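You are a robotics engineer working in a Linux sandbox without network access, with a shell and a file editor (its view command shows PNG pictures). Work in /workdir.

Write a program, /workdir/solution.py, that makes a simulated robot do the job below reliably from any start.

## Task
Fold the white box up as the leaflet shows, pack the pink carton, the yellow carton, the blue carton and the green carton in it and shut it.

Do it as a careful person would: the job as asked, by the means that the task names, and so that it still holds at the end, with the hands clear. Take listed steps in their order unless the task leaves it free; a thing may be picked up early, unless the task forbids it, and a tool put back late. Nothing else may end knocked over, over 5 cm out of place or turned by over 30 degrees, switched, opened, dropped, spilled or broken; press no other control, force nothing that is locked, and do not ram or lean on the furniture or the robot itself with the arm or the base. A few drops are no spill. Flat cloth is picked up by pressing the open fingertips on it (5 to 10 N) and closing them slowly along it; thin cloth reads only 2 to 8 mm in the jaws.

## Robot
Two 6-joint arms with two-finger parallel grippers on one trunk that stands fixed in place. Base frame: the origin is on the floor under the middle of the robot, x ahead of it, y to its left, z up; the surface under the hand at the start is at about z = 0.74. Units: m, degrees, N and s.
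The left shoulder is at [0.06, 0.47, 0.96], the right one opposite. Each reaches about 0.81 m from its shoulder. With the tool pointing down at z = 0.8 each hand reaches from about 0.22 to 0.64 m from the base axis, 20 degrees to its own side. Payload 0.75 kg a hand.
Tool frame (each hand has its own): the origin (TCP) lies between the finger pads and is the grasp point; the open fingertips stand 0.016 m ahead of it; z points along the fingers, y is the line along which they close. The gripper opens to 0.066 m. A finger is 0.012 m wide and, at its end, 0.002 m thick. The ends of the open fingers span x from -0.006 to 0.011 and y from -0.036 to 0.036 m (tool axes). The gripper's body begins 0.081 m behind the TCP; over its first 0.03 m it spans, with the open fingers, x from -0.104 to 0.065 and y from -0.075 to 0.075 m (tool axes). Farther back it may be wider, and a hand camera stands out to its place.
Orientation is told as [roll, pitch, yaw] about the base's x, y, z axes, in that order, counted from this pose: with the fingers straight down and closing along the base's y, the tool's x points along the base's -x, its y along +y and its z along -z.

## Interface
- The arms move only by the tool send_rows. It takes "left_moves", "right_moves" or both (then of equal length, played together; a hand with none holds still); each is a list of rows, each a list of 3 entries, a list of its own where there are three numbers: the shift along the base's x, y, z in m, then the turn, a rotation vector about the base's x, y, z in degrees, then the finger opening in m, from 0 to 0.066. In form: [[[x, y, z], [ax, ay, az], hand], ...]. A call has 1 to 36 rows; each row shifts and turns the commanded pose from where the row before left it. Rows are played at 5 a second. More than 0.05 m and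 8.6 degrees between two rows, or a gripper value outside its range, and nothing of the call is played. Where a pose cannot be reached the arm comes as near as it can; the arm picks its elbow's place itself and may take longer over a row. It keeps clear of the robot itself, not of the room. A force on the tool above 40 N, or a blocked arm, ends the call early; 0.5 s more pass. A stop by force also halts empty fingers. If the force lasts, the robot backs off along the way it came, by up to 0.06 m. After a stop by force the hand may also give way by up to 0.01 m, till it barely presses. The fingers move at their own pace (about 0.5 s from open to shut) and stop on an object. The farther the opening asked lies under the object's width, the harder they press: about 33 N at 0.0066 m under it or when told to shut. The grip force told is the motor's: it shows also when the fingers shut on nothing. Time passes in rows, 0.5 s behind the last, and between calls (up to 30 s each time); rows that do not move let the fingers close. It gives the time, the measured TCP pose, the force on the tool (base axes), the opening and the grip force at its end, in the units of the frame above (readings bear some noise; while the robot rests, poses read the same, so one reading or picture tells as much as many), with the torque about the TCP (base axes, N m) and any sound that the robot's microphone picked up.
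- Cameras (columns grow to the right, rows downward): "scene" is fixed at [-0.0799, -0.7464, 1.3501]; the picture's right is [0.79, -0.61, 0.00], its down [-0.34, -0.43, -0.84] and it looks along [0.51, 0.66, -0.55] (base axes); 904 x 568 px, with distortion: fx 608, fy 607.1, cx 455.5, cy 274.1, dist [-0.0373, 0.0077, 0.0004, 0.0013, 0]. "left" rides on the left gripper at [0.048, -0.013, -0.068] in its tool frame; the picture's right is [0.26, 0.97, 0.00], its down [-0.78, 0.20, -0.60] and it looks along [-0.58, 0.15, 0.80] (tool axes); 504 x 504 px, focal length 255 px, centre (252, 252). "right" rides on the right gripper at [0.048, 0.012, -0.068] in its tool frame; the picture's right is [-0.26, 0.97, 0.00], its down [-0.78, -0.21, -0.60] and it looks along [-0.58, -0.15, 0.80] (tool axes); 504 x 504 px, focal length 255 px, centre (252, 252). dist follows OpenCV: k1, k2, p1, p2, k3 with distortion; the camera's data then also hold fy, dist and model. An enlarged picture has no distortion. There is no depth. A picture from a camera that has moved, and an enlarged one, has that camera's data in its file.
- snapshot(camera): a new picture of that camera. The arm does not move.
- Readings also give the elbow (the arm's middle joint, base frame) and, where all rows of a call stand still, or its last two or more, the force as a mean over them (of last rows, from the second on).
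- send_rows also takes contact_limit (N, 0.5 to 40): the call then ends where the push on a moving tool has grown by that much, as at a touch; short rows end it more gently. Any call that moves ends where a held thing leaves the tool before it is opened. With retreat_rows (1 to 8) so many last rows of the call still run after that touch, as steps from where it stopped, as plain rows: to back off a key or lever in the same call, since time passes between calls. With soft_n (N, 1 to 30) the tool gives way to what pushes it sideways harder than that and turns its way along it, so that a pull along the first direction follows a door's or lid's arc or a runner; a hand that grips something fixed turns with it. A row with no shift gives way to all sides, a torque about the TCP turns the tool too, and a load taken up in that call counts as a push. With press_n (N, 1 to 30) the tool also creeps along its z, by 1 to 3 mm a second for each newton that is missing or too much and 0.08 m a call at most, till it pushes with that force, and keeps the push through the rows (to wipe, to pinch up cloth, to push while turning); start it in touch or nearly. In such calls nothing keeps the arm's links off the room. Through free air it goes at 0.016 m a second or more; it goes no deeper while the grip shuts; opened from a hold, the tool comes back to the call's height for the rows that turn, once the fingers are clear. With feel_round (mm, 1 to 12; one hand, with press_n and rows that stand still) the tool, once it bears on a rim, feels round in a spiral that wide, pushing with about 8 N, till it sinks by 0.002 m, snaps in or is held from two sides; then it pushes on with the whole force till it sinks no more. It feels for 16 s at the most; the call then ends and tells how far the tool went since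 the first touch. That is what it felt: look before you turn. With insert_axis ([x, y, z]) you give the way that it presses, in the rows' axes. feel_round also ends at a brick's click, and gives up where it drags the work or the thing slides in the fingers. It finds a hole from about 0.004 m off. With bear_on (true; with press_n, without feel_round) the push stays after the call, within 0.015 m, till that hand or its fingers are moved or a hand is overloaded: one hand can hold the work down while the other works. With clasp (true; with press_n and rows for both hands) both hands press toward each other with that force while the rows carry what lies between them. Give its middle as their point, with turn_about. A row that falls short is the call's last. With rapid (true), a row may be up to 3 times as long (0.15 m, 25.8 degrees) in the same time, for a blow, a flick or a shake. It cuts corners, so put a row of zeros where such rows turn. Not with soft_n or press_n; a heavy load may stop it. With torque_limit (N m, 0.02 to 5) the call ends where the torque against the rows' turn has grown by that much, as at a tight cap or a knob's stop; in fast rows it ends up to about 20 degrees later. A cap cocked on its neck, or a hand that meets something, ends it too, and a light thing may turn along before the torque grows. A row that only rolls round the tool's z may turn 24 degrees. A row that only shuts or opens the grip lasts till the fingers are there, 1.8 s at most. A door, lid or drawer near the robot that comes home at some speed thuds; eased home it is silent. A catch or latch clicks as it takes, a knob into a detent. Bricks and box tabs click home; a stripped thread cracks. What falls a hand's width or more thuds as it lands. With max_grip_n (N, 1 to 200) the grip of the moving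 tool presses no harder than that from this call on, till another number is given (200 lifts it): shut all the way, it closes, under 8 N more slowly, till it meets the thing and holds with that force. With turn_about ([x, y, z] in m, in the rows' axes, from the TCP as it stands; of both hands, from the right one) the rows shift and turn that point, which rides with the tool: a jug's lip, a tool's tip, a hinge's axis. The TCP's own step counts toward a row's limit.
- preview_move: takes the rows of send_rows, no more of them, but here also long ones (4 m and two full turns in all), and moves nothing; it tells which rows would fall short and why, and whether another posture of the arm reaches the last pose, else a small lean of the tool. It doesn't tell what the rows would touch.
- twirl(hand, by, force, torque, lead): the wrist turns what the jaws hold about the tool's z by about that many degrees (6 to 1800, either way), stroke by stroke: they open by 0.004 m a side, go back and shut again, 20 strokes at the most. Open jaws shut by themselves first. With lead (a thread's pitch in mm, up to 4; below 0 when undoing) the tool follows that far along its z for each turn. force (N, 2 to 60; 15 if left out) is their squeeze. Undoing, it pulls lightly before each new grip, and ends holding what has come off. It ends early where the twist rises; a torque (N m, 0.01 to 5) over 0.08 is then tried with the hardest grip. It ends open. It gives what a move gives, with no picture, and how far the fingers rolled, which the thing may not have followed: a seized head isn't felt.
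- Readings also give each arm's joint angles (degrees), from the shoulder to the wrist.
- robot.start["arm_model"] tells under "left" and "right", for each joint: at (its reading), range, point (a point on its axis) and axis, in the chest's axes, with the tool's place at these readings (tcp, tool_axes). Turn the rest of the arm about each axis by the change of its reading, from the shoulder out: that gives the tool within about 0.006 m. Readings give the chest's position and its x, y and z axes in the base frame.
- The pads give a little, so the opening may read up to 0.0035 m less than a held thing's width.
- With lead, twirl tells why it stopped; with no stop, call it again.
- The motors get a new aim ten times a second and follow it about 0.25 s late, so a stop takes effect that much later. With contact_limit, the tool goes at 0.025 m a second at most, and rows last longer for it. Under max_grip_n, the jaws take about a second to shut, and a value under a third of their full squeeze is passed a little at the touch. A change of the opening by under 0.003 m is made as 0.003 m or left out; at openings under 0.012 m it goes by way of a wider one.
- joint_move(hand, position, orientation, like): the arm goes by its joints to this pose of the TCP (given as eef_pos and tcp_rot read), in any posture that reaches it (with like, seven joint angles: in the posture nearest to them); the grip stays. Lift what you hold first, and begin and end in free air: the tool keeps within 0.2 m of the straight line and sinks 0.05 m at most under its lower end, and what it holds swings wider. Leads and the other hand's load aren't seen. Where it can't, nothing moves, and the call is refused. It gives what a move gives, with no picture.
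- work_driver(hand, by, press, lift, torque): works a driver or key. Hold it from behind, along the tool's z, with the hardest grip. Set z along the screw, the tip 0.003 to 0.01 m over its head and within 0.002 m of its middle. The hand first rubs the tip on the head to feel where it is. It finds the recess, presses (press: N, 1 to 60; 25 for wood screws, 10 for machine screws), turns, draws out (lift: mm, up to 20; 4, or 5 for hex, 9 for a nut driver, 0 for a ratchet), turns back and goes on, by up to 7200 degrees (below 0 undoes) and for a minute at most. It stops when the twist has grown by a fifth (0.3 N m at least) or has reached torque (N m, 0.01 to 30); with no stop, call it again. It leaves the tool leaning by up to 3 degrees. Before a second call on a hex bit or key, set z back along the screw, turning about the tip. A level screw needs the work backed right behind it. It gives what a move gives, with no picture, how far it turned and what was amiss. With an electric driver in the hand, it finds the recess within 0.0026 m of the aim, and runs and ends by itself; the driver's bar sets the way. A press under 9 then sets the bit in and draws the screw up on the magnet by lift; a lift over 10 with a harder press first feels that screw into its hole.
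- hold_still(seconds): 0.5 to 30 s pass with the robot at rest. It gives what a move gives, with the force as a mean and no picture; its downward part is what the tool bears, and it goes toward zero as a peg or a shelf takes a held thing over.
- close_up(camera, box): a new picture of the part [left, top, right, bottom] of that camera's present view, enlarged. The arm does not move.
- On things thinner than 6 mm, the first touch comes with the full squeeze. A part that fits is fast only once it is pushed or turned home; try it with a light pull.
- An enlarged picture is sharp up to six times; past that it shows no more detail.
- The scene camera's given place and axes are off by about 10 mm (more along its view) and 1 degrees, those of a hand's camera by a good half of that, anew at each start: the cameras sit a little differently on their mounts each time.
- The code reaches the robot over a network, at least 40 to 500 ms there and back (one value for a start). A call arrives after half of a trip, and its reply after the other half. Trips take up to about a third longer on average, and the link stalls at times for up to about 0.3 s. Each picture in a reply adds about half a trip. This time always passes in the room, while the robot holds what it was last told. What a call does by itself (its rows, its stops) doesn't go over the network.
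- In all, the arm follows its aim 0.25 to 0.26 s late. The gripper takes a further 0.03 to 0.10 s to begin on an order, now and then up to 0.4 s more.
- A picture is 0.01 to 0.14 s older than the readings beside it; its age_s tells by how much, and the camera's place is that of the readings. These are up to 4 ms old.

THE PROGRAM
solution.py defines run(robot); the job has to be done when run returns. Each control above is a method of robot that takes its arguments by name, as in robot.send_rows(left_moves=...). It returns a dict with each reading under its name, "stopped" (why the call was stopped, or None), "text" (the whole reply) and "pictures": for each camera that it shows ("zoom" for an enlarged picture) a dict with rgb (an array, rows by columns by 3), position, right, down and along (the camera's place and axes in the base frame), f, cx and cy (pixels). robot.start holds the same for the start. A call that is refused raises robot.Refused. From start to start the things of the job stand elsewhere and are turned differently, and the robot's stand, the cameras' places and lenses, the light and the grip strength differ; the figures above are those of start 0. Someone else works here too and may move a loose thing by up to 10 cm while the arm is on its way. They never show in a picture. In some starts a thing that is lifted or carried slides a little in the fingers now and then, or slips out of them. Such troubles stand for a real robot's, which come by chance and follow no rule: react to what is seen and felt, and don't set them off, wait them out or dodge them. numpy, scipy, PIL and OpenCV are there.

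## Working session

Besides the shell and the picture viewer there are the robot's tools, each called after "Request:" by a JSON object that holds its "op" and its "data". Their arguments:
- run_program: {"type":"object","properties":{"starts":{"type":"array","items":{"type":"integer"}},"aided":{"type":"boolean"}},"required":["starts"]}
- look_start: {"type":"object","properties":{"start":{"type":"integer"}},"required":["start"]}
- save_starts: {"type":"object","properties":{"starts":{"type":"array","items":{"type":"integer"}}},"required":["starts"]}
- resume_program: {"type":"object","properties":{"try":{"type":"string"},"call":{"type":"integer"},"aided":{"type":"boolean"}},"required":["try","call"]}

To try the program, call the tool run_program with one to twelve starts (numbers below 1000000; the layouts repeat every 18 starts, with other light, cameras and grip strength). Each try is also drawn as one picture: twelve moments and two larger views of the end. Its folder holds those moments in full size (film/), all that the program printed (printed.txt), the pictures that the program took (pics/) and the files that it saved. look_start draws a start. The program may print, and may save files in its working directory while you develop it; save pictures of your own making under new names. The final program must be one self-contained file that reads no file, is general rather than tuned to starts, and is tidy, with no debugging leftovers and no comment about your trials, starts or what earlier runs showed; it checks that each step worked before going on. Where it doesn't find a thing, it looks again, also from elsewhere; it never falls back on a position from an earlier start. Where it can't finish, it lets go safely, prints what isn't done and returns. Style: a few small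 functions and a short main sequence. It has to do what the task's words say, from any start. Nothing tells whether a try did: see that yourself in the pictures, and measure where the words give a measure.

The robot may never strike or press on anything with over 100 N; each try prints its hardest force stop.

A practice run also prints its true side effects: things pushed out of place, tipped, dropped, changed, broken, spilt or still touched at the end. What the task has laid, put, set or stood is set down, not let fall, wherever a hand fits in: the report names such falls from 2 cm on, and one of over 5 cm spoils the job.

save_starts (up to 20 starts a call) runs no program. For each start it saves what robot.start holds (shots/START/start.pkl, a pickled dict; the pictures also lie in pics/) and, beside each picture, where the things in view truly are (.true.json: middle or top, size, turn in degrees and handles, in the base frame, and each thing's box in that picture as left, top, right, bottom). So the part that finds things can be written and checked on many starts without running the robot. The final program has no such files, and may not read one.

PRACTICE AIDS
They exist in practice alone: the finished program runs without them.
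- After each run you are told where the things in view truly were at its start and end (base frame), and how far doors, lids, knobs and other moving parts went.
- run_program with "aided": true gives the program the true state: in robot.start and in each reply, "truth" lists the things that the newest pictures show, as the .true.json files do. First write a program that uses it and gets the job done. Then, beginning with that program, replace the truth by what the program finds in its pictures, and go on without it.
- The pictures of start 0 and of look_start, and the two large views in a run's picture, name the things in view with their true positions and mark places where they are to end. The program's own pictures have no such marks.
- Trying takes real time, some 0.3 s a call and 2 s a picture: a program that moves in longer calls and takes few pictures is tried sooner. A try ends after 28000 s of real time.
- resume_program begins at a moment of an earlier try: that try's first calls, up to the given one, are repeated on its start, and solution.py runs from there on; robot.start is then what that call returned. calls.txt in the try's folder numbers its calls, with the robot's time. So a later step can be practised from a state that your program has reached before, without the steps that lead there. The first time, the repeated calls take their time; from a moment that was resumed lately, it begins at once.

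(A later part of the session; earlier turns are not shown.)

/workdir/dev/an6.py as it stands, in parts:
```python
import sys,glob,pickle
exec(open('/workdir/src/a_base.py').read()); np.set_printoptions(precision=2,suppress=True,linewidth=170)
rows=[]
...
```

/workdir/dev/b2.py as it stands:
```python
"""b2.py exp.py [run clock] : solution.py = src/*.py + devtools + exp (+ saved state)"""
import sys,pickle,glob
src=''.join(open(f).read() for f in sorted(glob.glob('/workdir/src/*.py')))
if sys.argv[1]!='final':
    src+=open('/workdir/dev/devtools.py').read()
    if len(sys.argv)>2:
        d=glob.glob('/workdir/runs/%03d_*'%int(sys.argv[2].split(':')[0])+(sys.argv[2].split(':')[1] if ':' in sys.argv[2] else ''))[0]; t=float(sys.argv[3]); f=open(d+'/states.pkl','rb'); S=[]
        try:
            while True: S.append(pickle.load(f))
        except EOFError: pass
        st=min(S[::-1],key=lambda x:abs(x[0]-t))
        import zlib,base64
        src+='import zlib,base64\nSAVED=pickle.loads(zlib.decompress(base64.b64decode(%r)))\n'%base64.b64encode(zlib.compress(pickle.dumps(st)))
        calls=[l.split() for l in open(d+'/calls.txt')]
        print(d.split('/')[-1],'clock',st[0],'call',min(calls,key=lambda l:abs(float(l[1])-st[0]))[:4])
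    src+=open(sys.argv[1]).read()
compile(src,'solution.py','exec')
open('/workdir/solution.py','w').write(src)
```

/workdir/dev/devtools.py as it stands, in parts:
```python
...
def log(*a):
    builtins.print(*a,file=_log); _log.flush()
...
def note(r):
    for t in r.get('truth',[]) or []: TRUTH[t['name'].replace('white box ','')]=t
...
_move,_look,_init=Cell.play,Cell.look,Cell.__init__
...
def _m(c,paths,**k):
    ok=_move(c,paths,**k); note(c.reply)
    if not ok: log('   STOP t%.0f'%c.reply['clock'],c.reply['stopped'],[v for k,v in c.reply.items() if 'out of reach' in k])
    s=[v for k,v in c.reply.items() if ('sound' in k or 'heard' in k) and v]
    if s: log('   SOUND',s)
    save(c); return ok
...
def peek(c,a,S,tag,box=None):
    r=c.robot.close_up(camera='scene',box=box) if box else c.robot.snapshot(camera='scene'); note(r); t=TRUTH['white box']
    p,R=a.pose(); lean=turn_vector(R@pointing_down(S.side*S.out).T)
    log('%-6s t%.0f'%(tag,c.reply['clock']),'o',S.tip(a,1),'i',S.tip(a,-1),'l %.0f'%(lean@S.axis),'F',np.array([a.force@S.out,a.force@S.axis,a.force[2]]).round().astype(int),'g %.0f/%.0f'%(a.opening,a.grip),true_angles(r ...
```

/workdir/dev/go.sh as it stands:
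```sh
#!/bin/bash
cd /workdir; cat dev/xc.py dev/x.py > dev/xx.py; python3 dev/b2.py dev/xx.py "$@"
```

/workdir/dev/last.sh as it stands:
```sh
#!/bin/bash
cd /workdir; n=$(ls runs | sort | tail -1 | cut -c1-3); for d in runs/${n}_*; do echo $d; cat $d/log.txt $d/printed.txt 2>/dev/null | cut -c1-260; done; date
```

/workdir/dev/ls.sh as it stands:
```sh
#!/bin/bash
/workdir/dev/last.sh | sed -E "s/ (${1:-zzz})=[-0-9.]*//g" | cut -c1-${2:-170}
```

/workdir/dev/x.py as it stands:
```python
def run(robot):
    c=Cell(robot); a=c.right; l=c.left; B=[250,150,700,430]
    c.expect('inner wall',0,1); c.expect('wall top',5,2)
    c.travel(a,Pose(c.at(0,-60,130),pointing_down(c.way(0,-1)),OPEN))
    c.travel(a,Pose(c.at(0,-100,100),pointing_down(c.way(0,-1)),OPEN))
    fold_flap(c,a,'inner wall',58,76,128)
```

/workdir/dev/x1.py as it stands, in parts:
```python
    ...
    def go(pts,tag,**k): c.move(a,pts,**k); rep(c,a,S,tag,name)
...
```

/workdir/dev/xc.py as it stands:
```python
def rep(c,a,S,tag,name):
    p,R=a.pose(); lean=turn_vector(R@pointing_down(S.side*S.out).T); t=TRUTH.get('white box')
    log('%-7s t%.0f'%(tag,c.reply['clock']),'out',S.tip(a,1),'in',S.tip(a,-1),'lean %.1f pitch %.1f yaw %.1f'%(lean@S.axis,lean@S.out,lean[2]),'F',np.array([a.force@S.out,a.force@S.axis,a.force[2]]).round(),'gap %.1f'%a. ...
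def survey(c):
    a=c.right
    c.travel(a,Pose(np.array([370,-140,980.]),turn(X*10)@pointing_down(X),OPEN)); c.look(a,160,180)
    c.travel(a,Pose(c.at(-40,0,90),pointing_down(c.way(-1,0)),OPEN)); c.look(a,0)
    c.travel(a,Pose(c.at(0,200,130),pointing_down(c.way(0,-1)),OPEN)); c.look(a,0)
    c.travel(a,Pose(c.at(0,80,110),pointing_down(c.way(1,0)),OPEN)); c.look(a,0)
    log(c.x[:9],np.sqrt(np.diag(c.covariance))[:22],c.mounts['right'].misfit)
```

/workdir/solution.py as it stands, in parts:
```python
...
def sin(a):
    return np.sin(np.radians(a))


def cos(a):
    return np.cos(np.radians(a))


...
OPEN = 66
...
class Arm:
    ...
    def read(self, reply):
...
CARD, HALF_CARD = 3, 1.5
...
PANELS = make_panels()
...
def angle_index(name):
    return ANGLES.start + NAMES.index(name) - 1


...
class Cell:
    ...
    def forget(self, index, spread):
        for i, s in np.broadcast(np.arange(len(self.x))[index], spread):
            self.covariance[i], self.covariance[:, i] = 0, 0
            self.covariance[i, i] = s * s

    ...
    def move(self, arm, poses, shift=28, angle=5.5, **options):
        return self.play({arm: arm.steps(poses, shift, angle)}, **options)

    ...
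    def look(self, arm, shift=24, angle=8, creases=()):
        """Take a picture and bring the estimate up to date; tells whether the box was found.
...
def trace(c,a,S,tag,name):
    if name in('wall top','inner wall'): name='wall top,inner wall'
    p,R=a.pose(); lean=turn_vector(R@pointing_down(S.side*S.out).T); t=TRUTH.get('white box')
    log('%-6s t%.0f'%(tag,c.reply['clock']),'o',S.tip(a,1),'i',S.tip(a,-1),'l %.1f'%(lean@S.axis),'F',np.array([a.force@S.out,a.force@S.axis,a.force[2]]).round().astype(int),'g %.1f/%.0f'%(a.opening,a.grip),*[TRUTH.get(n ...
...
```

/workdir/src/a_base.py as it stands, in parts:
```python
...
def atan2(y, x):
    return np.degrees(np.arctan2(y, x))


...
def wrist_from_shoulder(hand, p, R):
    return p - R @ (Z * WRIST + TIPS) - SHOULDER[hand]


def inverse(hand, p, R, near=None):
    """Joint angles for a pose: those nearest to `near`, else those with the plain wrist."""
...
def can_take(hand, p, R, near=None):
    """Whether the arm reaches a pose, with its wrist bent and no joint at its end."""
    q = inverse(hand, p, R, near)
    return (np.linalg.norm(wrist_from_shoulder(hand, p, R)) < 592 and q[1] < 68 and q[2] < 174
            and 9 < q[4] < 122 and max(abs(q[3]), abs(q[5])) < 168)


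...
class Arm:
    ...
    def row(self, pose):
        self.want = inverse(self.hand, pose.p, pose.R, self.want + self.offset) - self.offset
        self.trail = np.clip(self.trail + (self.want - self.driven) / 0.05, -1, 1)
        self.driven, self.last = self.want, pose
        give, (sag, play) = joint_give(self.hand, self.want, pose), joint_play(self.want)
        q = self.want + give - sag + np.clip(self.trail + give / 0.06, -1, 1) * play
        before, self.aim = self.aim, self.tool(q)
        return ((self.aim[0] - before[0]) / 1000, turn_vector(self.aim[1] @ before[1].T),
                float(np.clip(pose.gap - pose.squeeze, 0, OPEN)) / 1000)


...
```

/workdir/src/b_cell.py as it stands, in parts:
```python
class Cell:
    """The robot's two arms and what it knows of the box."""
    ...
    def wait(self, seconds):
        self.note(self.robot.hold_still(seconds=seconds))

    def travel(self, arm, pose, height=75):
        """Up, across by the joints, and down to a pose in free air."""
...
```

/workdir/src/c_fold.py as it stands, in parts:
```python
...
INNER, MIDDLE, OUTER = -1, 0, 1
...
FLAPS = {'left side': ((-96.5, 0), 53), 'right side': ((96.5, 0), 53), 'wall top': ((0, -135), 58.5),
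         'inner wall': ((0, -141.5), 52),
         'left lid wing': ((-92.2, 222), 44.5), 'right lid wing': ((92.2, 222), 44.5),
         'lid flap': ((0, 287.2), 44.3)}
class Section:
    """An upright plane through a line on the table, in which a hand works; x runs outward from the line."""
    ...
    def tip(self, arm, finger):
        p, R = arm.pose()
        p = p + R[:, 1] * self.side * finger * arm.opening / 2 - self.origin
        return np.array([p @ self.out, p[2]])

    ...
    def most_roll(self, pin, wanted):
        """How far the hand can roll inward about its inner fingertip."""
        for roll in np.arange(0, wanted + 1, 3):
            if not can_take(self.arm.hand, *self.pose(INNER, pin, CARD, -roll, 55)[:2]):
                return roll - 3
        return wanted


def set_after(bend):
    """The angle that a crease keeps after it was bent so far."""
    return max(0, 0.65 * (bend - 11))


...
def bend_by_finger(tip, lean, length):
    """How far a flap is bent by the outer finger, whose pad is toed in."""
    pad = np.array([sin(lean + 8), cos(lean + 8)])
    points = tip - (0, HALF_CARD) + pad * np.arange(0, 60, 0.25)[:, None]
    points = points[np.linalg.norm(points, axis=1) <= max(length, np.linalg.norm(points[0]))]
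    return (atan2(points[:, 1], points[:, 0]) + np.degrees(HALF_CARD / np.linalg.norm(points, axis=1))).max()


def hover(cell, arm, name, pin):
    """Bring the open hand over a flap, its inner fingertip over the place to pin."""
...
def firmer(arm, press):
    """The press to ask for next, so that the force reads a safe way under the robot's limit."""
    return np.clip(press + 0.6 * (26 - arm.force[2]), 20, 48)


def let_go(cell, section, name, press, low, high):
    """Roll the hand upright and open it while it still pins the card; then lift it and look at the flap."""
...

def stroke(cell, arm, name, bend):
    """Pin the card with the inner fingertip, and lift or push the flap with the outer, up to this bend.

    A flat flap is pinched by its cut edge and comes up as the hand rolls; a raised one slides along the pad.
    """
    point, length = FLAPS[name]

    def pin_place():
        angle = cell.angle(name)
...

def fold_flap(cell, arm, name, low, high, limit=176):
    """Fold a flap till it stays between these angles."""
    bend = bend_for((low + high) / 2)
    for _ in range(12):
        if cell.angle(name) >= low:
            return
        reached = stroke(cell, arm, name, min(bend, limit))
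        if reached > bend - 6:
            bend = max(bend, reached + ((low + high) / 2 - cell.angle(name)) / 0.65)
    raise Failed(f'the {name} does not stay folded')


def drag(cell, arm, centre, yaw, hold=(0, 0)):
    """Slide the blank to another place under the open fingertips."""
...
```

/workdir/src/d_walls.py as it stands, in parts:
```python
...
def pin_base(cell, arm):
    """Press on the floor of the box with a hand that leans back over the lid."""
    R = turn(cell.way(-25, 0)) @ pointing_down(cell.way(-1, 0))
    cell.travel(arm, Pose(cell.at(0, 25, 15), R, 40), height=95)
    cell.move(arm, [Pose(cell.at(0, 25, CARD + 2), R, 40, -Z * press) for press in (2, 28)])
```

```bash
cd /workdir && ls -l --time-style=full-iso runs/043_start15/look{01,24}.jpg runs/043_start15/{solution.py,film.png} solution.py | awk '{print $7,$9}'
python3 - <<'EOF'
p='/workdir/src/c_fold.py'; s=open(p).read()
a=s.index("def stroke("); b=s.index("def fold_flap(")
new='''def straddle(cell, name):
    """Where to pin the card, and how wide to open the hand so that the outer fingertip just clears the flap."""
    angle, length = cell.angle(name), FLAPS[name][1]
    edge = max(length * cos(angle), 0) + HALF_CARD * sin(angle) + 3 + np.clip(angle / 10, 0, 2)
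    pin = -4 if name == 'inner wall' else max(edge - OPEN, -49)
    return pin, min(OPEN, edge - pin + (12 if angle > 60 else 0))


def stroke(cell, arm, name, bend):
    """Pin the card with the inner fingertip, and lift or push the flap with the outer, up to this bend.

    A flat flap is pinched by its cut edge and comes up as the hand rolls; a raised one slides along the pad.
    """
    point, length = FLAPS[name]
    side = hover(cell, arm, name, straddle(cell, name)[0]).side
    cell.forget(angle_index(name), 2)
    cell.look(arm, shift=0)
    section = Section(cell, arm, point, PANELS[name].outward, side)
    angle, (pin, gap), press, lean = cell.angle(name), straddle(cell, name), 30, -2.8
    cell.move(arm, [section.pose(INNER, pin, z, -lean, gap) for z in (length * sin(min(angle, 90)) + 15, 8)], shift=12)
    cell.move(arm, [section.pose(INNER, pin, CARD, -lean, gap, force) for force in (2, press)])
    trace(cell, arm, section, 'press', cell.name)
    pin, closed = section.tip(arm, INNER)[0], 6
    roll = section.most_roll(pin, 45 if pin > -40 else 27)
    narrowest = max(0, (HALF_CARD * (1 + cos(bend)) - pin * sin(bend)) / sin(bend - roll))
    for _ in range(24):
        before, press = arm.opening, firmer(arm, press)
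        gap = max(before - (min(closed, 8) if closed > 2 else 0), narrowest)
        pose = section.pose(INNER, pin, CARD, -lean, gap, press, 0, min(8, gap - narrowest + 1))
        cell.move(arm, [pose] * (2 if lean < 0 else 1), angle=2 if angle < 20 else 3, max_grip_n=9)
        reached = bend_by_finger(section.tip(arm, OUTER) + (pin - section.tip(arm, INNER)[0], 0), -lean, length)
        closed = before - arm.opening
        trace(cell, arm, section, 'sw%.0f/%.0f' % (reached, press), cell.name)
        if reached > bend - 2 or (lean == roll and closed < 1.5):
            break
        lean = min(roll, max(lean, reached - 45) if closed > 2 else lean + 10)
    let_go(cell, section, name, press, angle - 8, max(angle, set_after(reached)) + 12)
    return reached


'''
open(p,'w').write(s[:a]+new+s[b:])
EOF
sed -i "s/fold_flap(c,a,'inner wall',58,76,128)/for _ in range(4):\n        stroke(c,a,'inner wall',115)\n        if c.angle('inner wall')>55: break/" dev/x.py; dev/go.sh 35 449
```

```text
00:00:00.000000000 runs/043_start15/film.png
03:06:47.557465290 runs/043_start15/look01.jpg
03:13:43.376339545 runs/043_start15/look24.jpg
03:06:39.688864919 runs/043_start15/solution.py
03:06:27.569787442 solution.py
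035_start15 clock 448.4 call ['233', '448.4', 's', 'send_rows']
```

Request:
{"op": "resume_program", "data": {"try": "035_start15", "call": 233, "aided": true}}

```text
start 15: the program ran to its end; ended at 529 s after 50 calls; force stops 0; side effects: none; picture: runs/044_start15/film.png
truly, at the start (base frame, m): white box middle [0.394, -0.181, 0.741], turned -177.0 degrees; pink carton middle [0.581, 0.222, 0.76], turned 115.0 degrees; white box inside top [0.394, -0.183, 0.743], turned -177.0 degrees; yellow carton middle [0.499, 0.244, 0.76], turned 105.0 degrees; blue carton middle [0.454, 0.173, 0.76], turned 108.0 degrees; green carton middle [0.372, 0.195, 0.76], turned 118.0 degrees; order board middle [0.486, 0.212, 0.744], turned 111.0 degrees; white box inner wall middle [0.385, -0.014, 0.741], turned to -0.0 degrees (shut 90.0, open 0.0); white box right front ear middle [0.266, -0.08, 0.741], turned to -0.0 degrees (shut 90.0, open 0.0); white box wall top middle [0.387, -0.043, 0.741], turned to -0.0 degrees (shut 90.0, open 0.0); white box front wall middle [0.388, -0.073, 0.741], turned to -0.0 degrees (shut 90.0, open 0.0); white box right side middle [0.271, -0.187, 0.741], turned to 0.0 degrees (shut 90.0, open 0.0); white box right back ear middle [0.277, -0.294, 0.741], turned to 0.0 degrees (shut 90.0, open 0.0); white box left front ear middle [0.511, -0.067, 0.741], turned to -0.0 degrees (shut 90.0, open 0.0); white box back wall middle [0.399, -0.289, 0.741], turned to -0.0 degrees (shut 90.0, open 0.0); white box left side middle [0.517, -0.175, 0.741], turned to 0.0 degrees (shut 90.0, open 0.0)
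truly, at the end (base frame, m): white box middle [0.311, -0.15, 0.742], turned -179.0 degrees; pink carton middle [0.581, 0.222, 0.76], turned 115.0 degrees; white box inside top [0.311, -0.151, 0.743], turned -179.0 degrees; yellow carton middle [0.499, 0.244, 0.76], turned 105.0 degrees; blue carton middle [0.454, 0.173, 0.76], turned 108.0 degrees; green carton middle [0.372, 0.195, 0.76], turned 118.0 degrees; white box right front ear middle [0.234, -0.063, 0.775], turned to 70.8 degrees (shut 90.0, open 0.0); white box inner wall middle [0.309, 0.002, 0.766], turned to 63.2 degrees (shut 90.0, open 0.0); white box left front ear middle [0.384, -0.065, 0.774], turned to 77.6 degrees (shut 90.0, open 0.0); white box front wall middle [0.31, -0.041, 0.742], turned to -1.0 degrees (shut 90.0, open 0.0); white box wall top middle [0.31, -0.012, 0.742], turned to 4.4 degrees (shut 90.0, open 0.0); white box right side middle [0.208, -0.151, 0.768], turned to 75.7 degrees (shut 90.0, open 0.0); white box left side middle [0.413, -0.149, 0.768], turned to 78.5 degrees (shut 90.0, open 0.0); white box right back ear middle [0.236, -0.236, 0.774], turned to 75.1 degrees (shut 90.0, open 0.0); order board middle [0.486, 0.212, 0.744], turned 111.0 degrees; white box left back ear middle [0.386, -0.236, 0.773], turned to 72.6 degrees (shut 90.0, open 0.0)
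truly, parts that move: white box inner wall turns from 90 (shut) to 0 (open) degrees: -0 at the start, -1.1 to 114 on the way, 63.2 at the end; white box right front ear turns from 90 (shut) to 0 (open) degrees: -0 at the start, -0 to 70.9 on the way, 70.8 at the end; white box wall top turns from 90 (shut) to 0 (open) degrees: -0 at the start, -0 to 14.8 on the way, 4.4 at the end; white box front wall turns from 90 (shut) to 0 (open) degrees: -0 at the start, -2.1 to -0 on the way, -1 at the end; white box right side turns from 90 (shut) to 0 (open) degrees: 0 at the start, 0 to 75.7 on the way, 75.7 at the end; white box right back ear turns from 90 (shut) to 0 (open) degrees: 0 at the start, 0 to 75.2 on the way, 75.1 at the end; white box left front ear turns from 90 (shut) to 0 (open) degrees: -0 at the start, -0 to 77.7 on the way, 77.6 at the end; white box back wall turns from 90 (shut) to 0 (open) degrees: -0 at the start, -0 to -0 on the way, 0 at the end
```

```bash
cd /workdir && dev/ls.sh 'lbe|rbe|lfe|rfe|ls|rs' 200
```

```text
runs/044_start15
look1 r t454 FAIL 22/47 [ 311.9 -144.6  739.5  180.3] err [-0.1  0.4] 0 | wt=5 | true iw=-1.1 wt=4.6
press  t457 o [55.8  0.7] i [-3.5  3.4] l 2.6 F [ 3 -2 23] g 59.3/1 2.5 -1.0
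sw10/32 t458 o [50.1  1.3] i [-3.3  3.5] l 2.4 F [-1  1 21] g 53.4/9 2.1 0.1
sw10/35 t459 o [50.   1.7] i [-3.4  3.5] l 2.0 F [ 6 -3 24] g 53.4/8 2.1 0.5
sw20/36 t460 o [49.2 10.5] i [-3.4  3.9] l -7.2 F [ 2  0 26] g 53.0/7 4.8 6.5
sw28/36 t462 o [46.8 19.7] i [-3.9  4.3] l -16.9 F [ 2  1 27] g 53.0/8 9.3 11.1
sw37/35 t464 o [42.5 28.5] i [-4.3  4.6] l -27.0 F [ 0  0 28] g 52.6/8 13.8 17.1
sw46/34 t466 o [37.1 36. ] i [-4.6  4.5] l -37.0 F [-4  2 29] g 52.3/8 13.8 27.8
sw59/32 t468 o [32.1 40.6] i [-2.9  5.5] l -45.1 F [ 6 -2 18] g 49.5/8 12.7 36.1
sw60/37 t469 o [31.8 40.3] i [-2.8  5.5] l -45.2 F [ 7 -2 23] g 49.1/8 11.7 37.0
back   t474 o [62.3  4.3] i [-3.2  3.5] l -0.7 F [ 0  0 15] g 65.5/0 1.4 16.5
look2 r t478 ok 167/208 [ 311.  -147.4  739.2  180.6] err [0.  0.6] -0 | wt=5 iw=14 | true fw=-1.0 iw=16.5 wt=4.3
look3 r t480 ok 35/54 [ 311.  -147.8  739.2  180.5] err [0.  0.2] -1 | wt=7 iw=15 | true fw=-1.0 iw=16.5 wt=4.3
press  t483 o [51.7  0.8] i [-5.9  3.5] l 2.7 F [-8  3 22] g 57.7/0 4.3 16.5
sw21/33 t484 o [46.4  1.5] i [-5.1  3.4] l 2.1 F [ 5 -2 22] g 51.5/7 4.6 16.5
sw22/35 t486 o [46.1  2.1] i [-5.   3.4] l 1.5 F [ 7 -2 23] g 51.1/8 4.7 16.9
sw32/36 t488 o [45.2 10. ] i [-5.1  3.5] l -7.4 F [ 3 -1 25] g 50.7/8 7.4 23.5
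sw43/37 t490 o [42.7 18.2] i [-5.1  3.7] l -16.8 F [ 2  0 27] g 49.9/8 11.0 30.2
sw54/36 t492 o [38.3 26.3] i [-5.2  4. ] l -27.1 F [ 2  0 25] g 48.8/7 14.8 37.9
sw64/37 t494 o [32.5 32.7] i [-5.9  3.8] l -37.0 F [ 0  0 24] g 48.0/8 13.8 50.2
sw72/38 t496 o [27.4 37.2] i [-6.1  3.9] l -44.9 F [ 1  0 23] g 47.2/7 13.3 59.8
back   t501 o [59.2  3.6] i [-6.7  3.2] l -0.4 F [-2  1 18] g 65.9/0 6.4 32.0
look4 r t504 ok 185/211 [ 310.1 -148.3  739.1  180.5] err [0.1 0.7] -1 | wt=7 iw=35 | true iw=32.0 wt=6.2
look5 r t507 ok 52/63 [ 310.1 -148.3  739.   180.5] err [0.1 0.7] -1 | wt=6 iw=34 | true iw=32.0 wt=6.2
press  t510 o [49.4  1.2] i [-3.1  3.6] l 2.6 F [ 3 -1 19] g 52.6/0 2.5 32.0
sw29/34 t511 o [41.5  1.1] i [-2.9  3.3] l 2.7 F [-3  2 26] g 44.5/3 2.0 32.0
sw45/34 t512 o [31.2  1.9] i [-3.   3.5] l 2.7 F [-5  3 24] g 34.3/6 3.1 43.3
sw55/35 t514 o [24.9  3.6] i [-3.2  3.7] l 0.1 F [-2  1 26] g 28.1/4 4.6 52.5
sw79/35 t515 o [12.6  6.9] i [-3.5  4.1] l -10.0 F [-4  3 31] g 16.4/4 8.6 71.9
sw119/32 t518 o [1.2 6.1] i [-1.   4.6] l -34.2 F [ 1  0 24] g 2.7/2 10.2 114.0
back   t524 o [61.6  3.2] i [-4.3  3.4] l 0.2 F [-6  2 17] g 65.9/0 2.8 63.2
look6 r t528 ok 186/209 [ 310.6 -148.5  739.   180.5] err [-0.4  1.5] -1 | wt=6 iw=62 | true fw=-1.0 iw=63.2 wt=4.4
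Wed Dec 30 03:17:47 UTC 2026
```

```bash
cd /workdir
cat > dev/x.py <<'EOF'
def between(S,o,i,press=0,squeeze=0):
    d=np.array(o)-i
    return S.pose(INNER,*i,atan2(-d[1],d[0]),np.linalg.norm(d),press,0,squeeze)
def on_front(f,h): return np.array([h*cos(f)+1.5*sin(f),h*sin(f)+1.5-1.5*cos(f)])
def chain(f,w,i,reach,off=1.5):
    ways=np.array([[cos(a),sin(a)] for a in (f,f+w,f+w+i,f+w+i-90)])
    return np.array([0,1.5])+np.array([53.5,6.5,reach,off])@ways
def run(robot):
    c=Cell(robot); a=c.right; l=c.left; B=[250,150,700,430]
    pin_base(c,a)
    S=Section(c,l,(0,-81.5),(0,-1)); i0=c.angle('inner wall')
    c.travel(l,S.pose(MIDDLE,110,125,0,OPEN),height=85)
    c.travel(l,S.pose(MIDDLE,90,105,0,OPEN),height=85)
    c.travel(l,S.pose(MIDDLE,75,85,10,OPEN),height=85); c.look(l,12,3)
    S=Section(c,l,(0,-81.5),(0,-1),S.side)
    def held(f,gap,reach=38): return S.pose(MIDDLE,*chain(f,5,i0,reach,0),85-f-i0,gap)
    c.move(l,[held(0,40,70),held(0,40)],shift=15); c.move(l,[held(0,0)],max_grip_n=12)
    c.move(l,[held(f,0) for f in (12,24,38,52)],shift=7); peek(c,l,S,'lift',B)
    c.move(l,[held(f,0) for f in (40,28)],shift=7)
    def under(f): return S.pose(OUTER,*on_front(f,48),33+f/7,OPEN,pull=3)
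    c.move(l,[held(28,OPEN)]*2+[S.pose(OUTER,72,25,20,OPEN),S.pose(OUTER,62,14,33,OPEN)],shift=15,max_grip_n=200); peek(c,l,S,'open',B)
    c.move(l,[under(f) for f in (20,35,50,65,87)],shift=7); peek(c,l,S,'f87',B)
    for w,i,reach,h in ((5,65,40,48),(8,85,39,46),(10,105,37,40),(12,125,35,34),(25,135,34,30),(50,125,34,26)):
        c.move(l,[between(S,on_front(87,h),chain(87,w,i,reach),3 if 80<i<130 else 0)],shift=5,angle=3); peek(c,l,S,'r%d'%(w+i),B)
    c.move(l,[S.pose(MIDDLE,-3,26,0,10),S.pose(MIDDLE,-3,26,0,0)]); peek(c,l,S,'sq',B)
    c.move(l,[S.pose(MIDDLE,-3,26,0,0,10)]*3); peek(c,l,S,'dn',B)
    c.wait(1)
    c.move(l,[S.pose(MIDDLE,-8,26,0,30),S.pose(MIDDLE,-8,26,0,30)]); peek(c,l,S,'open',B)
EOF
dev/go.sh 44 529
```

```text
044_start15 clock 528.4 call ['282', '528.4', 's', 'send_rows']
```

Request:
{"op": "resume_program", "data": {"try": "044_start15", "call": 282, "aided": true}}

```text
start 15: the program ran to its end; ended at 572 s after 35 calls; force stops 0; side effects: toy box is still touched; picture: runs/045_start15/film.png
truly, at the start (base frame, m): white box middle [0.394, -0.181, 0.741], turned -177.0 degrees; pink carton middle [0.581, 0.222, 0.76], turned 115.0 degrees; white box inside top [0.394, -0.183, 0.743], turned -177.0 degrees; yellow carton middle [0.499, 0.244, 0.76], turned 105.0 degrees; blue carton middle [0.454, 0.173, 0.76], turned 108.0 degrees; green carton middle [0.372, 0.195, 0.76], turned 118.0 degrees; order board middle [0.486, 0.212, 0.744], turned 111.0 degrees; white box inner wall middle [0.385, -0.014, 0.741], turned to -0.0 degrees (shut 90.0, open 0.0); white box right front ear middle [0.266, -0.08, 0.741], turned to -0.0 degrees (shut 90.0, open 0.0); white box wall top middle [0.387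, -0.043, 0.741], turned to -0.0 degrees (shut 90.0, open 0.0); white box front wall middle [0.388, -0.073, 0.741], turned to -0.0 degrees (shut 90.0, open 0.0); white box right side middle [0.271, -0.187, 0.741], turned to 0.0 degrees (shut 90.0, open 0.0); white box right back ear middle [0.277, -0.294, 0.741], turned to 0.0 degrees (shut 90.0, open 0.0); white box left front ear middle [0.511, -0.067, 0.741], turned to -0.0 degrees (shut 90.0, open 0.0); white box back wall middle [0.399, -0.289, 0.741], turned to -0.0 degrees (shut 90.0, open 0.0); white box left side middle [0.517, -0.175, 0.741], turned to 0.0 degrees (shut 90.0, open 0.0)
truly, at the end (base frame, m): white box middle [0.3, -0.137, 0.741], turned -172.0 degrees; pink carton middle [0.581, 0.222, 0.76], turned 115.0 degrees; white box inside top [0.3, -0.139, 0.743], turned -172.0 degrees; yellow carton middle [0.499, 0.244, 0.76], turned 105.0 degrees; blue carton middle [0.454, 0.173, 0.76], turned 108.0 degrees; green carton middle [0.372, 0.195, 0.76], turned 118.0 degrees; white box back wall middle [0.314, -0.245, 0.741], turned to -0.0 degrees (shut 90.0, open 0.0); white box front wall middle [0.285, -0.03, 0.745], turned to 7.5 degrees (shut 90.0, open 0.0); white box right back ear middle [0.236, -0.233, 0.774], turned to 75.1 degrees (shut 90.0, open 0.0); white box left back ear middle [0.385, -0.213, 0.773], turned to 72.5 degrees (shut 90.0, open 0.0); white box wall top middle [0.281, -0.001, 0.749], turned to 4.8 degrees (shut 90.0, open 0.0); white box left side middle [0.4, -0.123, 0.768], turned to 78.5 degrees (shut 90.0, open 0.0); white box inner wall middle [0.279, 0.014, 0.773], turned to 50.8 degrees (shut 90.0, open 0.0); white box right front ear middle [0.212, -0.061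, 0.774], turned to 70.8 degrees (shut 90.0, open 0.0); white box right side middle [0.197, -0.152, 0.767], turned to 75.7 degrees (shut 90.0, open 0.0); white box lid middle [0.329, -0.347, 0.741], turned to 0.0 degrees (shut 90.0, open 0.0)
truly, parts that move: white box inner wall turns from 90 (shut) to 0 (open) degrees: -0 at the start, -1.1 to 114 on the way, 50.8 at the end; white box right front ear turns from 90 (shut) to 0 (open) degrees: -0 at the start, -0 to 70.9 on the way, 70.8 at the end; white box wall top turns from 90 (shut) to 0 (open) degrees: -0 at the start, -0 to 14.8 on the way, 4.8 at the end; white box front wall turns from 90 (shut) to 0 (open) degrees: -0 at the start, -2.1 to 10.1 on the way, 7.5 at the end; white box right side turns from 90 (shut) to 0 (open) degrees: 0 at the start, 0 to 75.7 on the way, 75.7 at the end; white box right back ear turns from 90 (shut) to 0 (open) degrees: 0 at the start, 0 to 75.2 on the way, 75.1 at the end; white box left front ear turns from 90 (shut) to 0 (open) degrees: -0 at the start, -0 to 77.7 on the way, 77.6 at the end; white box back wall turns from 90 (shut) to 0 (open) degrees: -0 at the start, -0 to 0.1 on the way, -0 at the end
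```

```bash
cd /workdir && dev/ls.sh 'lbe|rbe' 200
```

```text
runs/045_start15
look1 l t540 ok 43/54 [ 309.5 -149.1  739.   180. ] err [-1.5  0.9] -1 | wt=6 iw=62 ls=78 lfe=79 rs=76 rfe=73 | true fw=0.7 iw=63.1 lfe=77.6 ls=78.5 rfe=70.8 rs=75.7 wt=4.4
   STOP t549 stopped in row 12 (left hand): the held thing left the tool; the commanded pose is now the measured one []
lift   t549 o [80.3 71.8] i [80.3 71.8] l -28 F [-2 -1  0] g 0/3 fw=10.1 iw=51.4 lfe=77.6 ls=78.5 rfe=70.8 rs=75.7 wt=5.8 [ 299 -137  741] -172.0
   STOP t550 stopped in row 1 (left hand): the held thing left the tool; the commanded pose is now the measured one []
open   t553 o [58. 26.] i [ 3.5 63. ] l 34 F [-3 -1 -2] g 66/0 fw=2.8 iw=50.9 lfe=77.6 ls=78.5 rfe=70.8 rs=75.7 wt=4.8 [ 299 -137  741] -172.0
f87    t556 o [-5.1 70.7] i [-49.6 119.3] l 48 F [3 1 2] g 66/0 fw=7.5 iw=50.8 lfe=77.6 ls=78.5 rfe=70.8 rs=75.7 wt=4.8 [ 300 -137  741] -172.0
r70    t558 o [-0.2 62.9] i [-37.4  93.4] l 39 F [3 2 1] g 48/0 fw=7.5 iw=50.8 lfe=77.6 ls=78.5 rfe=70.8 rs=75.7 wt=4.8 [ 300 -137  741] -172.0
r93    t560 o [ 4.6 53.2] i [-37.1  69.8] l 22 F [3 2 0] g 45/0 fw=7.5 iw=50.8 lfe=77.6 ls=78.5 rfe=70.8 rs=75.7 wt=4.8 [ 300 -137  741] -172.0
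r115   t561 o [ 4. 49.] i [-32.2  56.9] l 12 F [4 2 0] g 37/0 fw=7.5 iw=50.8 lfe=77.6 ls=78.5 rfe=70.8 rs=75.7 wt=4.8 [ 300 -137  741] -172.0
r137   t563 o [ 4.4 43.1] i [-22.7  46.1] l 6 F [6 3 0] g 27/0 fw=7.5 iw=50.8 lfe=77.6 ls=78.5 rfe=70.8 rs=75.7 wt=4.8 [ 300 -137  741] -172.0
r160   t565 o [ 6.1 42.8] i [-11.4  42.2] l -2 F [2 1 0] g 18/0 fw=7.5 iw=50.8 lfe=77.6 ls=78.5 rfe=70.8 rs=75.7 wt=4.8 [ 300 -137  741] -172.0
r175   t566 o [18.5 34.5] i [ 7.3 33.2] l -7 F [4 2 1] g 11/0 fw=7.5 iw=50.8 lfe=77.6 ls=78.5 rfe=70.8 rs=75.7 wt=4.8 [ 300 -137  741] -172.0
sq     t568 o [-5.6 40.1] i [-5.6 40.1] l 1 F [-3 -1 -1] g 0/19 fw=7.5 iw=50.8 lfe=77.6 ls=78.5 rfe=70.8 rs=75.7 wt=4.8 [ 300 -137  741] -172.0
dn     t569 o [-2.6 31.8] i [-2.6 31.8] l 0 F [2 0 0] g 0/19 fw=7.5 iw=50.8 lfe=77.6 ls=78.5 rfe=70.8 rs=75.7 wt=4.8 [ 300 -137  741] -172.0
open   t572 o [ 2.1 42.1] i [-27.9  43. ] l 2 F [6 3 1] g 30/0 fw=7.5 iw=50.8 lfe=77.6 ls=78.5 rfe=70.8 rs=75.7 wt=4.8 [ 300 -137  741] -172.0
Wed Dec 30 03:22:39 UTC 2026
```

```bash
cd /workdir && sed -i 's/85-f-i0,gap)/max(85-f-i0,0),gap)/; s/\*chain(f,5,i0,reach,0)/*chain(f,5,min(i0,85-f),reach,0)/' dev/x.py && python3 - <<'EOF'
p='/workdir/dev/devtools.py'; s=open(p).read()
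s=s.replace("    ok=_move(c,paths,**k); note(c.reply)\n","""    for arm,path in paths.items():
        bad=[p for p in path if not can_take(arm.hand,p.p,p.R,arm.want)]
        if bad: log('   REACH',arm.hand,len(bad),'of',len(path),'d%.0f'%np.linalg.norm(wrist_from_shoulder(arm.hand,*bad[-1][:2])),inverse(arm.hand,*bad[-1][:2],arm.want))
    ok=_move(c,paths,**k); note(c.reply)
""")
open(p,'w').write(s)
EOF
dev/go.sh 44 529
```

```text
044_start15 clock 528.4 call ['282', '528.4', 's', 'send_rows']
```

Request:
{"op": "resume_program", "data": {"try": "044_start15", "call": 282, "aided": true}}

```text
start 15: the program ran to its end; ended at 572 s after 35 calls; force stops 1, the hardest at 48 N; side effects: toy box is still touched; toy box inner is still touched; picture: runs/046_start15/film.png
truly, at the start (base frame, m): white box middle [0.394, -0.181, 0.741], turned -177.0 degrees; pink carton middle [0.581, 0.222, 0.76], turned 115.0 degrees; white box inside top [0.394, -0.183, 0.743], turned -177.0 degrees; yellow carton middle [0.499, 0.244, 0.76], turned 105.0 degrees; blue carton middle [0.454, 0.173, 0.76], turned 108.0 degrees; green carton middle [0.372, 0.195, 0.76], turned 118.0 degrees; order board middle [0.486, 0.212, 0.744], turned 111.0 degrees; white box inner wall middle [0.385, -0.014, 0.741], turned to -0.0 degrees (shut 90.0, open 0.0); white box right front ear middle [0.266, -0.08, 0.741], turned to -0.0 degrees (shut 90.0, open 0.0); white box wall top middle [0.387, -0.043, 0.741], turned to -0.0 degrees (shut 90.0, open 0.0); white box front wall middle [0.388, -0.073, 0.741], turned to -0.0 degrees (shut 90.0, open 0.0); white box right side middle [0.271, -0.187, 0.741], turned to 0.0 degrees (shut 90.0, open 0.0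); white box right back ear middle [0.277, -0.294, 0.741], turned to 0.0 degrees (shut 90.0, open 0.0); white box left front ear middle [0.511, -0.067, 0.741], turned to -0.0 degrees (shut 90.0, open 0.0); white box back wall middle [0.399, -0.289, 0.741], turned to -0.0 degrees (shut 90.0, open 0.0); white box left side middle [0.517, -0.175, 0.741], turned to 0.0 degrees (shut 90.0, open 0.0)
truly, at the end (base frame, m): white box middle [0.311, -0.15, 0.741], turned -179.0 degrees; pink carton middle [0.581, 0.222, 0.76], turned 115.0 degrees; white box inside top [0.311, -0.152, 0.743], turned -179.0 degrees; yellow carton middle [0.499, 0.244, 0.76], turned 105.0 degrees; blue carton middle [0.454, 0.173, 0.76], turned 108.0 degrees; green carton middle [0.372, 0.195, 0.76], turned 118.0 degrees; white box inner wall middle [0.311, -0.092, 0.796], turned to 90.5 degrees (shut 90.0, open 0.0); white box wall top middle [0.31, -0.066, 0.798], turned to 14.8 degrees (shut 90.0, open 0.0); white box front wall middle [0.31, -0.067, 0.768], turned to 86.3 degrees (shut 90.0, open 0.0); white box back wall middle [0.312, -0.258, 0.741], turned to 0.0 degrees (shut 90.0, open 0.0); white box left front ear middle [0.382, -0.07, 0.772], turned to 88.9 degrees (shut 90.0, open 0.0); white box right back ear middle [0.24, -0.236, 0.772], turned to 75.1 degrees (shut 90.0, open 0.0); white box right front ear middle [0.239, -0.074, 0.772], turned to 93.2 degrees (shut 90.0, open 0.0); white box left back ear middle [0.385, -0.236, 0.772], turned to 72.6 degrees (shut 90.0, open 0.0); white box right side middle [0.211, -0.151, 0.768], turned to 81.8 degrees (shut 90.0, open 0.0); white box left side middle [0.412, -0.149, 0.768], turned to 81.5 degrees (shut 90.0, open 0.0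)
truly, parts that move: white box inner wall turns from 90 (shut) to 0 (open) degrees: -0 at the start, -0 to 90.5 on the way, 90.5 at the end; white box right front ear turns from 90 (shut) to 0 (open) degrees: -0 at the start, -0 to 106.1 on the way, 93.2 at the end; white box wall top turns from 90 (shut) to 0 (open) degrees: -0 at the start, -0 to 17.5 on the way, 14.8 at the end; white box front wall turns from 90 (shut) to 0 (open) degrees: -0 at the start, -1 to 91.9 on the way, 86.3 at the end; white box right side turns from 90 (shut) to 0 (open) degrees: 0 at the start, 0 to 81.8 on the way, 81.8 at the end; white box right back ear turns from 90 (shut) to 0 (open) degrees: 0 at the start, 0 to 75.1 on the way, 75.1 at the end; white box left front ear turns from 90 (shut) to 0 (open) degrees: -0 at the start, -0 to 99.5 on the way, 88.9 at the end; white box back wall turns from 90 (shut) to 0 (open) degrees: -0 at the start, -0 to 0.1 on the way, 0 at the end
```

```bash
cd /workdir && dev/ls.sh 'lbe|rbe' 200
```

```text
runs/046_start15
look1 l t540 ok 43/54 [ 309.7 -148.9  739.   180. ] err [-1.3  1.1] -1 | wt=6 iw=62 ls=78 lfe=79 rs=76 rfe=73 | true fw=0.6 iw=63.1 lfe=77.6 ls=78.5 rfe=70.8 rs=75.7 wt=4.4
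lift   t548 o [40.2 82.1] i [37.9 82.1] l -0 F [ 5  1 -5] g 2/12 fw=46.8 iw=39.0 lfe=77.6 ls=78.5 rfe=72.7 rs=74.0 wt=5.6 [ 311 -150  741] -179.0
open   t552 o [62.4 12.4] i [ 7.3 47.7] l 33 F [-3 -2 -2] g 66/0 fw=19.6 iw=57.1 lfe=77.6 ls=78.5 rfe=71.1 rs=73.9 wt=5.6 [ 311 -150  741] -179.0
f87    t556 o [ 3.1 54.8] i [-42.8 102.2] l 46 F [4 1 1] g 66/1 fw=87.9 iw=57.1 lfe=89.0 ls=75.8 rfe=93.8 rs=70.1 wt=5.6 [ 311 -150  741] -179.0
r70    t557 o [ 1.1 55.5] i [-35.8  85.1] l 39 F [4 3 6] g 47/0 fw=89.2 iw=56.8 lfe=89.4 ls=76.1 rfe=95.7 rs=70.6 wt=5.6 [ 311 -150  741] -179.0
r93    t559 o [ 0.5 57.4] i [-40.7  74.3] l 22 F [ 4  1 11] g 44/2 fw=91.3 iw=65.8 lfe=93.8 ls=76.5 rfe=101.5 rs=72.3 wt=7.0 [ 311 -150  741] -179.0
r115   t561 o [-1.6 59.5] i [-40.3  68.9] l 14 F [ 3  1 16] g 40/7 fw=91.5 iw=71.3 lfe=95.0 ls=77.0 rfe=104.1 rs=74.2 wt=8.4 [ 311 -150  741] -179.0
r137   t563 o [-2.4 60.6] i [-34.1  65.2] l 8 F [ 6  2 21] g 32/12 fw=91.9 iw=74.0 lfe=96.9 ls=77.4 rfe=106.1 rs=75.8 wt=10.3 [ 311 -150  741] -179.0
   REACH left 4 of 4 d613 [-65.6  76.3  11.3   1.6  95.8 -65.5]
r160   t565 o [-1.6 64.3] i [-19.1  64.5] l 1 F [ 0 -1 20] g 18/1 fw=86.8 iw=81.1 lfe=88.8 ls=77.8 rfe=99.4 rs=76.8 wt=10.2 [ 311 -150  741] -179.0
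   REACH left 2 of 2 d623 [-66.   76.9  11.3   3.1  98.8 -65.7]
   STOP t566 None ['row 2 (row 2: joint 2 at its end (1 is at the shoulder); short by 0.008 m and 3.0 degrees)']
r175   t566 o [ 1.3 64.5] i [-10.4  64.3] l -1 F [-2 -2 23] g 12/1 fw=77.9 iw=87.6 lfe=86.5 ls=78.4 rfe=86.7 rs=78.1 wt=10.2 [ 311 -150  741] -179.0
   REACH left 3 of 3 d597 [-64.9  67.   30.8  -0.   82.2 -64.9]
   STOP t568 stopped in row 3 (left hand): the force on the tool passed its limit at 48 N (the readings are from after the stop); the commanded pose is now the measured one []
sq     t568 o [-10.4  62.9] i [-10.8  63. ] l 2 F [3 1 7] g 0/1 fw=91.5 iw=80.9 lfe=98.6 ls=81.4 rfe=98.7 rs=81.6 wt=13.9 [ 311 -150  741] -179.0
   REACH left 4 of 4 d597 [-64.9  67.   30.8   0.   82.2 -64.9]
dn     t569 o [-11.5  62.2] i [-13.1  62.3] l 3 F [13  5 24] g 2/4 fw=91.7 iw=83.8 lfe=99.5 ls=81.5 rfe=99.8 rs=81.6 wt=17.1 [ 311 -150  741] -179.0
   REACH left 2 of 2 d602 [-65.1  70.   24.8   0.   85.2 -65.1]
open   t572 o [-5.7 62.6] i [-36.   64.6] l 4 F [ 5  2 14] g 30/0 fw=86.3 iw=90.5 lfe=88.9 ls=81.5 rfe=93.1 rs=81.8 wt=14.8 [ 311 -150  741] -179.0
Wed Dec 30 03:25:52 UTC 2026
```

```bash
cd /workdir
python3 - <<'EOF'
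p='/workdir/src/a_base.py'; s=open(p).read()
old="""        q = self.want + give - sag + np.clip(self.trail + give / 0.06, -1, 1) * play
"""
new="""        load = give / 0.06 * (np.linalg.norm(pose.press) > 8)
        q = self.want + give - sag + np.clip(self.trail + load, -1, 1) * play
"""
assert old in s
open(p,'w').write(s.replace(old,new))
p='/workdir/dev/x.py'; s=open(p).read()
s=s.replace("    pin_base(c,a)\n","    drag(c,a,(285,-100),180,(0,20))\n    pin_base(c,a)\n")
s=s.replace("on_front(f,48)","on_front(f,44)").replace("((5,65,40,48),(8,85,39,46),(10,105,37,40),(12,125,35,34),(25,135,34,30),(50,125,34,26))","((5,62,42,44),(8,85,40,44),(10,105,38,42),(12,125,36,36),(25,135,35,31),(50,125,34,26))")
open(p,'w').write(s)
EOF
dev/go.sh 44 529
```

```text
044_start15 clock 528.4 call ['282', '528.4', 's', 'send_rows']
```

Request:
{"op": "resume_program", "data": {"try": "044_start15", "call": 282, "aided": true}}

```text
start 15: the program ran to its end; ended at 588 s after 42 calls; force stops 0; side effects: toy box is still touched; toy box inner is still touched; picture: runs/047_start15/film.png
truly, at the start (base frame, m): white box middle [0.394, -0.181, 0.741], turned -177.0 degrees; pink carton middle [0.581, 0.222, 0.76], turned 115.0 degrees; white box inside top [0.394, -0.183, 0.743], turned -177.0 degrees; yellow carton middle [0.499, 0.244, 0.76], turned 105.0 degrees; blue carton middle [0.454, 0.173, 0.76], turned 108.0 degrees; green carton middle [0.372, 0.195, 0.76], turned 118.0 degrees; order board middle [0.486, 0.212, 0.744], turned 111.0 degrees; white box inner wall middle [0.385, -0.014, 0.741], turned to -0.0 degrees (shut 90.0, open 0.0); white box right front ear middle [0.266, -0.08, 0.741], turned to -0.0 degrees (shut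 90.0, open 0.0); white box wall top middle [0.387, -0.043, 0.741], turned to -0.0 degrees (shut 90.0, open 0.0); white box front wall middle [0.388, -0.073, 0.741], turned to -0.0 degrees (shut 90.0, open 0.0); white box right side middle [0.271, -0.187, 0.741], turned to 0.0 degrees (shut 90.0, open 0.0); white box right back ear middle [0.277, -0.294, 0.741], turned to 0.0 degrees (shut 90.0, open 0.0); white box left front ear middle [0.511, -0.067, 0.741], turned to -0.0 degrees (shut 90.0, open 0.0); white box back wall middle [0.399, -0.289, 0.741], turned to -0.0 degrees (shut 90.0, open 0.0); white box left side middle [0.517, -0.175, 0.741], turned to 0.0 degrees (shut 90.0, open 0.0)
truly, at the end (base frame, m): white box middle [0.294, -0.113, 0.741], turned -179.0 degrees; pink carton middle [0.581, 0.222, 0.76], turned 115.0 degrees; white box inside top [0.294, -0.114, 0.743], turned -179.0 degrees; yellow carton middle [0.499, 0.244, 0.76], turned 105.0 degrees; blue carton middle [0.454, 0.173, 0.76], turned 108.0 degrees; green carton middle [0.372, 0.195, 0.76], turned 118.0 degrees; white box inner wall middle [0.293, -0.042, 0.799], turned to 94.3 degrees (shut 90.0, open 0.0); white box wall top middle [0.292, -0.016, 0.796], turned to 11.0 degrees (shut 90.0, open 0.0); white box front wall middle [0.292, -0.024, 0.767], turned to 74.2 degrees (shut 90.0, open 0.0); white box back wall middle [0.296, -0.221, 0.741], turned to 0.0 degrees (shut 90.0, open 0.0); white box left front ear middle [0.364, -0.031, 0.772], turned to 86.2 degrees (shut 90.0, open 0.0); white box right back ear middle [0.223, -0.2, 0.772], turned to 75.1 degrees (shut 90.0, open 0.0); white box right front ear middle [0.221, -0.034, 0.772], turned to 86.2 degrees (shut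 90.0, open 0.0); white box left back ear middle [0.368, -0.198, 0.772], turned to 72.5 degrees (shut 90.0, open 0.0); white box right side middle [0.193, -0.115, 0.768], turned to 81.2 degrees (shut 90.0, open 0.0); white box left side middle [0.394, -0.111, 0.768], turned to 81.2 degrees (shut 90.0, open 0.0)
truly, parts that move: white box inner wall turns from 90 (shut) to 0 (open) degrees: -0 at the start, -0 to 94.3 on the way, 94.3 at the end; white box right front ear turns from 90 (shut) to 0 (open) degrees: -0 at the start, -0 to 110.1 on the way, 86.2 at the end; white box wall top turns from 90 (shut) to 0 (open) degrees: -0 at the start, -0 to 11 on the way, 11 at the end; white box front wall turns from 90 (shut) to 0 (open) degrees: -0 at the start, -1 to 95 on the way, 74.2 at the end; white box right side turns from 90 (shut) to 0 (open) degrees: 0 at the start, 0 to 81.2 on the way, 81.2 at the end; white box right back ear turns from 90 (shut) to 0 (open) degrees: 0 at the start, 0 to 75.1 on the way, 75.1 at the end; white box left front ear turns from 90 (shut) to 0 (open) degrees: -0 at the start, -0 to 113.1 on the way, 86.2 at the end; white box back wall turns from 90 (shut) to 0 (open) degrees: -0 at the start, -0 to 0.1 on the way, 0 at the end
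```

```bash
cd /workdir && dev/ls.sh 'lbe|rbe' 200
```

```text
runs/047_start15
look1 r t540 ok 184/200 [ 293.9 -111.4  739.   181.1] err [-0.1  0.6] 0 | wt=6 iw=62 ls=78 lfe=79 rs=76 rfe=73 | true fw=0.3 iw=62.9 lfe=77.6 ls=78.5 rfe=70.7 rs=75.7
look2 l t556 ok 48/55 [ 292.1 -111.1  739.   180.4] err [-1.9  0.9] -1 | wt=6 iw=62 ls=78 lfe=79 rs=76 rfe=73 | true fw=0.3 iw=62.9 lfe=77.6 ls=78.5 rfe=70.7 rs=75.7 wt=4.5
lift   t564 o [40.9 82.8] i [38.6 82.8] l -0 F [ 3  0 -6] g 2/10 fw=45.5 iw=39.8 lfe=77.5 ls=78.5 rfe=72.2 rs=74.3 wt=5.7 [ 294 -112  741] -179.0
open   t569 o [63.7 11.5] i [ 8.2 47.1] l 33 F [-2 -1 -1] g 66/0 fw=18.8 iw=58.0 lfe=77.5 ls=78.5 rfe=71.1 rs=74.3 wt=5.7 [ 294 -112  741] -179.0
f87    t572 o [ 5.  43.5] i [-41.5  90.2] l 45 F [ 5  2 -1] g 66/0 fw=83.5 iw=58.0 lfe=87.7 ls=75.9 rfe=87.1 rs=70.1 wt=5.7 [ 294 -113  741] -179.0
r67    t573 o [ 3.1 46.7] i [-35.2  82.8] l 43 F [2 1 2] g 53/0 fw=86.6 iw=59.7 lfe=88.6 ls=76.1 rfe=92.1 rs=70.8 wt=6.0 [ 294 -113  741] -179.0
r93    t575 o [-0.5 55.1] i [-42.9  74.1] l 24 F [5 1 9] g 46/0 fw=91.5 iw=65.4 lfe=94.5 ls=76.5 rfe=102.2 rs=72.6 wt=8.0 [ 294 -113  741] -179.0
r115   t577 o [-3.9 62. ] i [-43.5  69.2] l 10 F [ 7  3 17] g 40/6 fw=91.6 iw=70.5 lfe=95.6 ls=77.0 rfe=104.5 rs=74.3 wt=9.4 [ 294 -113  741] -179.0
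r137   t579 o [-9.4 63.2] i [-38.9  65.1] l 4 F [ 3  1 20] g 30/2 fw=94.9 iw=71.9 lfe=112.8 ls=76.3 rfe=110.1 rs=76.0 wt=9.7 [ 294 -113  741] -179.0
r160   t580 o [-14.1  66.5] i [-32.8  64.9] l -5 F [-2  0 21] g 19/2 fw=90.9 iw=78.0 lfe=105.7 ls=76.4 rfe=104.9 rs=76.4 wt=9.0 [ 294 -113  741] -179.0
r175   t582 o [-14.3  66. ] i [-25.6  65.4] l -3 F [-8 -2 20] g 11/2 fw=84.4 iw=83.2 lfe=96.5 ls=76.6 rfe=95.6 rs=76.7 wt=8.9 [ 294 -113  741] -179.0
sq     t583 o [-21.6  64.5] i [-21.6  64.5] l 5 F [-6 -2 18] g 0/21 fw=80.3 iw=87.7 lfe=90.8 ls=77.8 rfe=89.9 rs=77.9 wt=8.9 [ 294 -113  741] -179.0
dn     t585 o [-22.2  63.3] i [-22.2  63.3] l 5 F [-8 -1 32] g 0/20 fw=81.1 iw=89.7 lfe=91.9 ls=78.7 rfe=91.0 rs=78.7 wt=8.9 [ 294 -113  741] -179.0
open   t588 o [-12.6  62.1] i [-41.4  64.5] l 5 F [ 0  1 23] g 29/0 fw=74.2 iw=94.3 lfe=86.2 ls=81.2 rfe=86.2 rs=81.2 wt=11.0 [ 294 -113  741] -179.0
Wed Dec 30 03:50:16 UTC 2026
```

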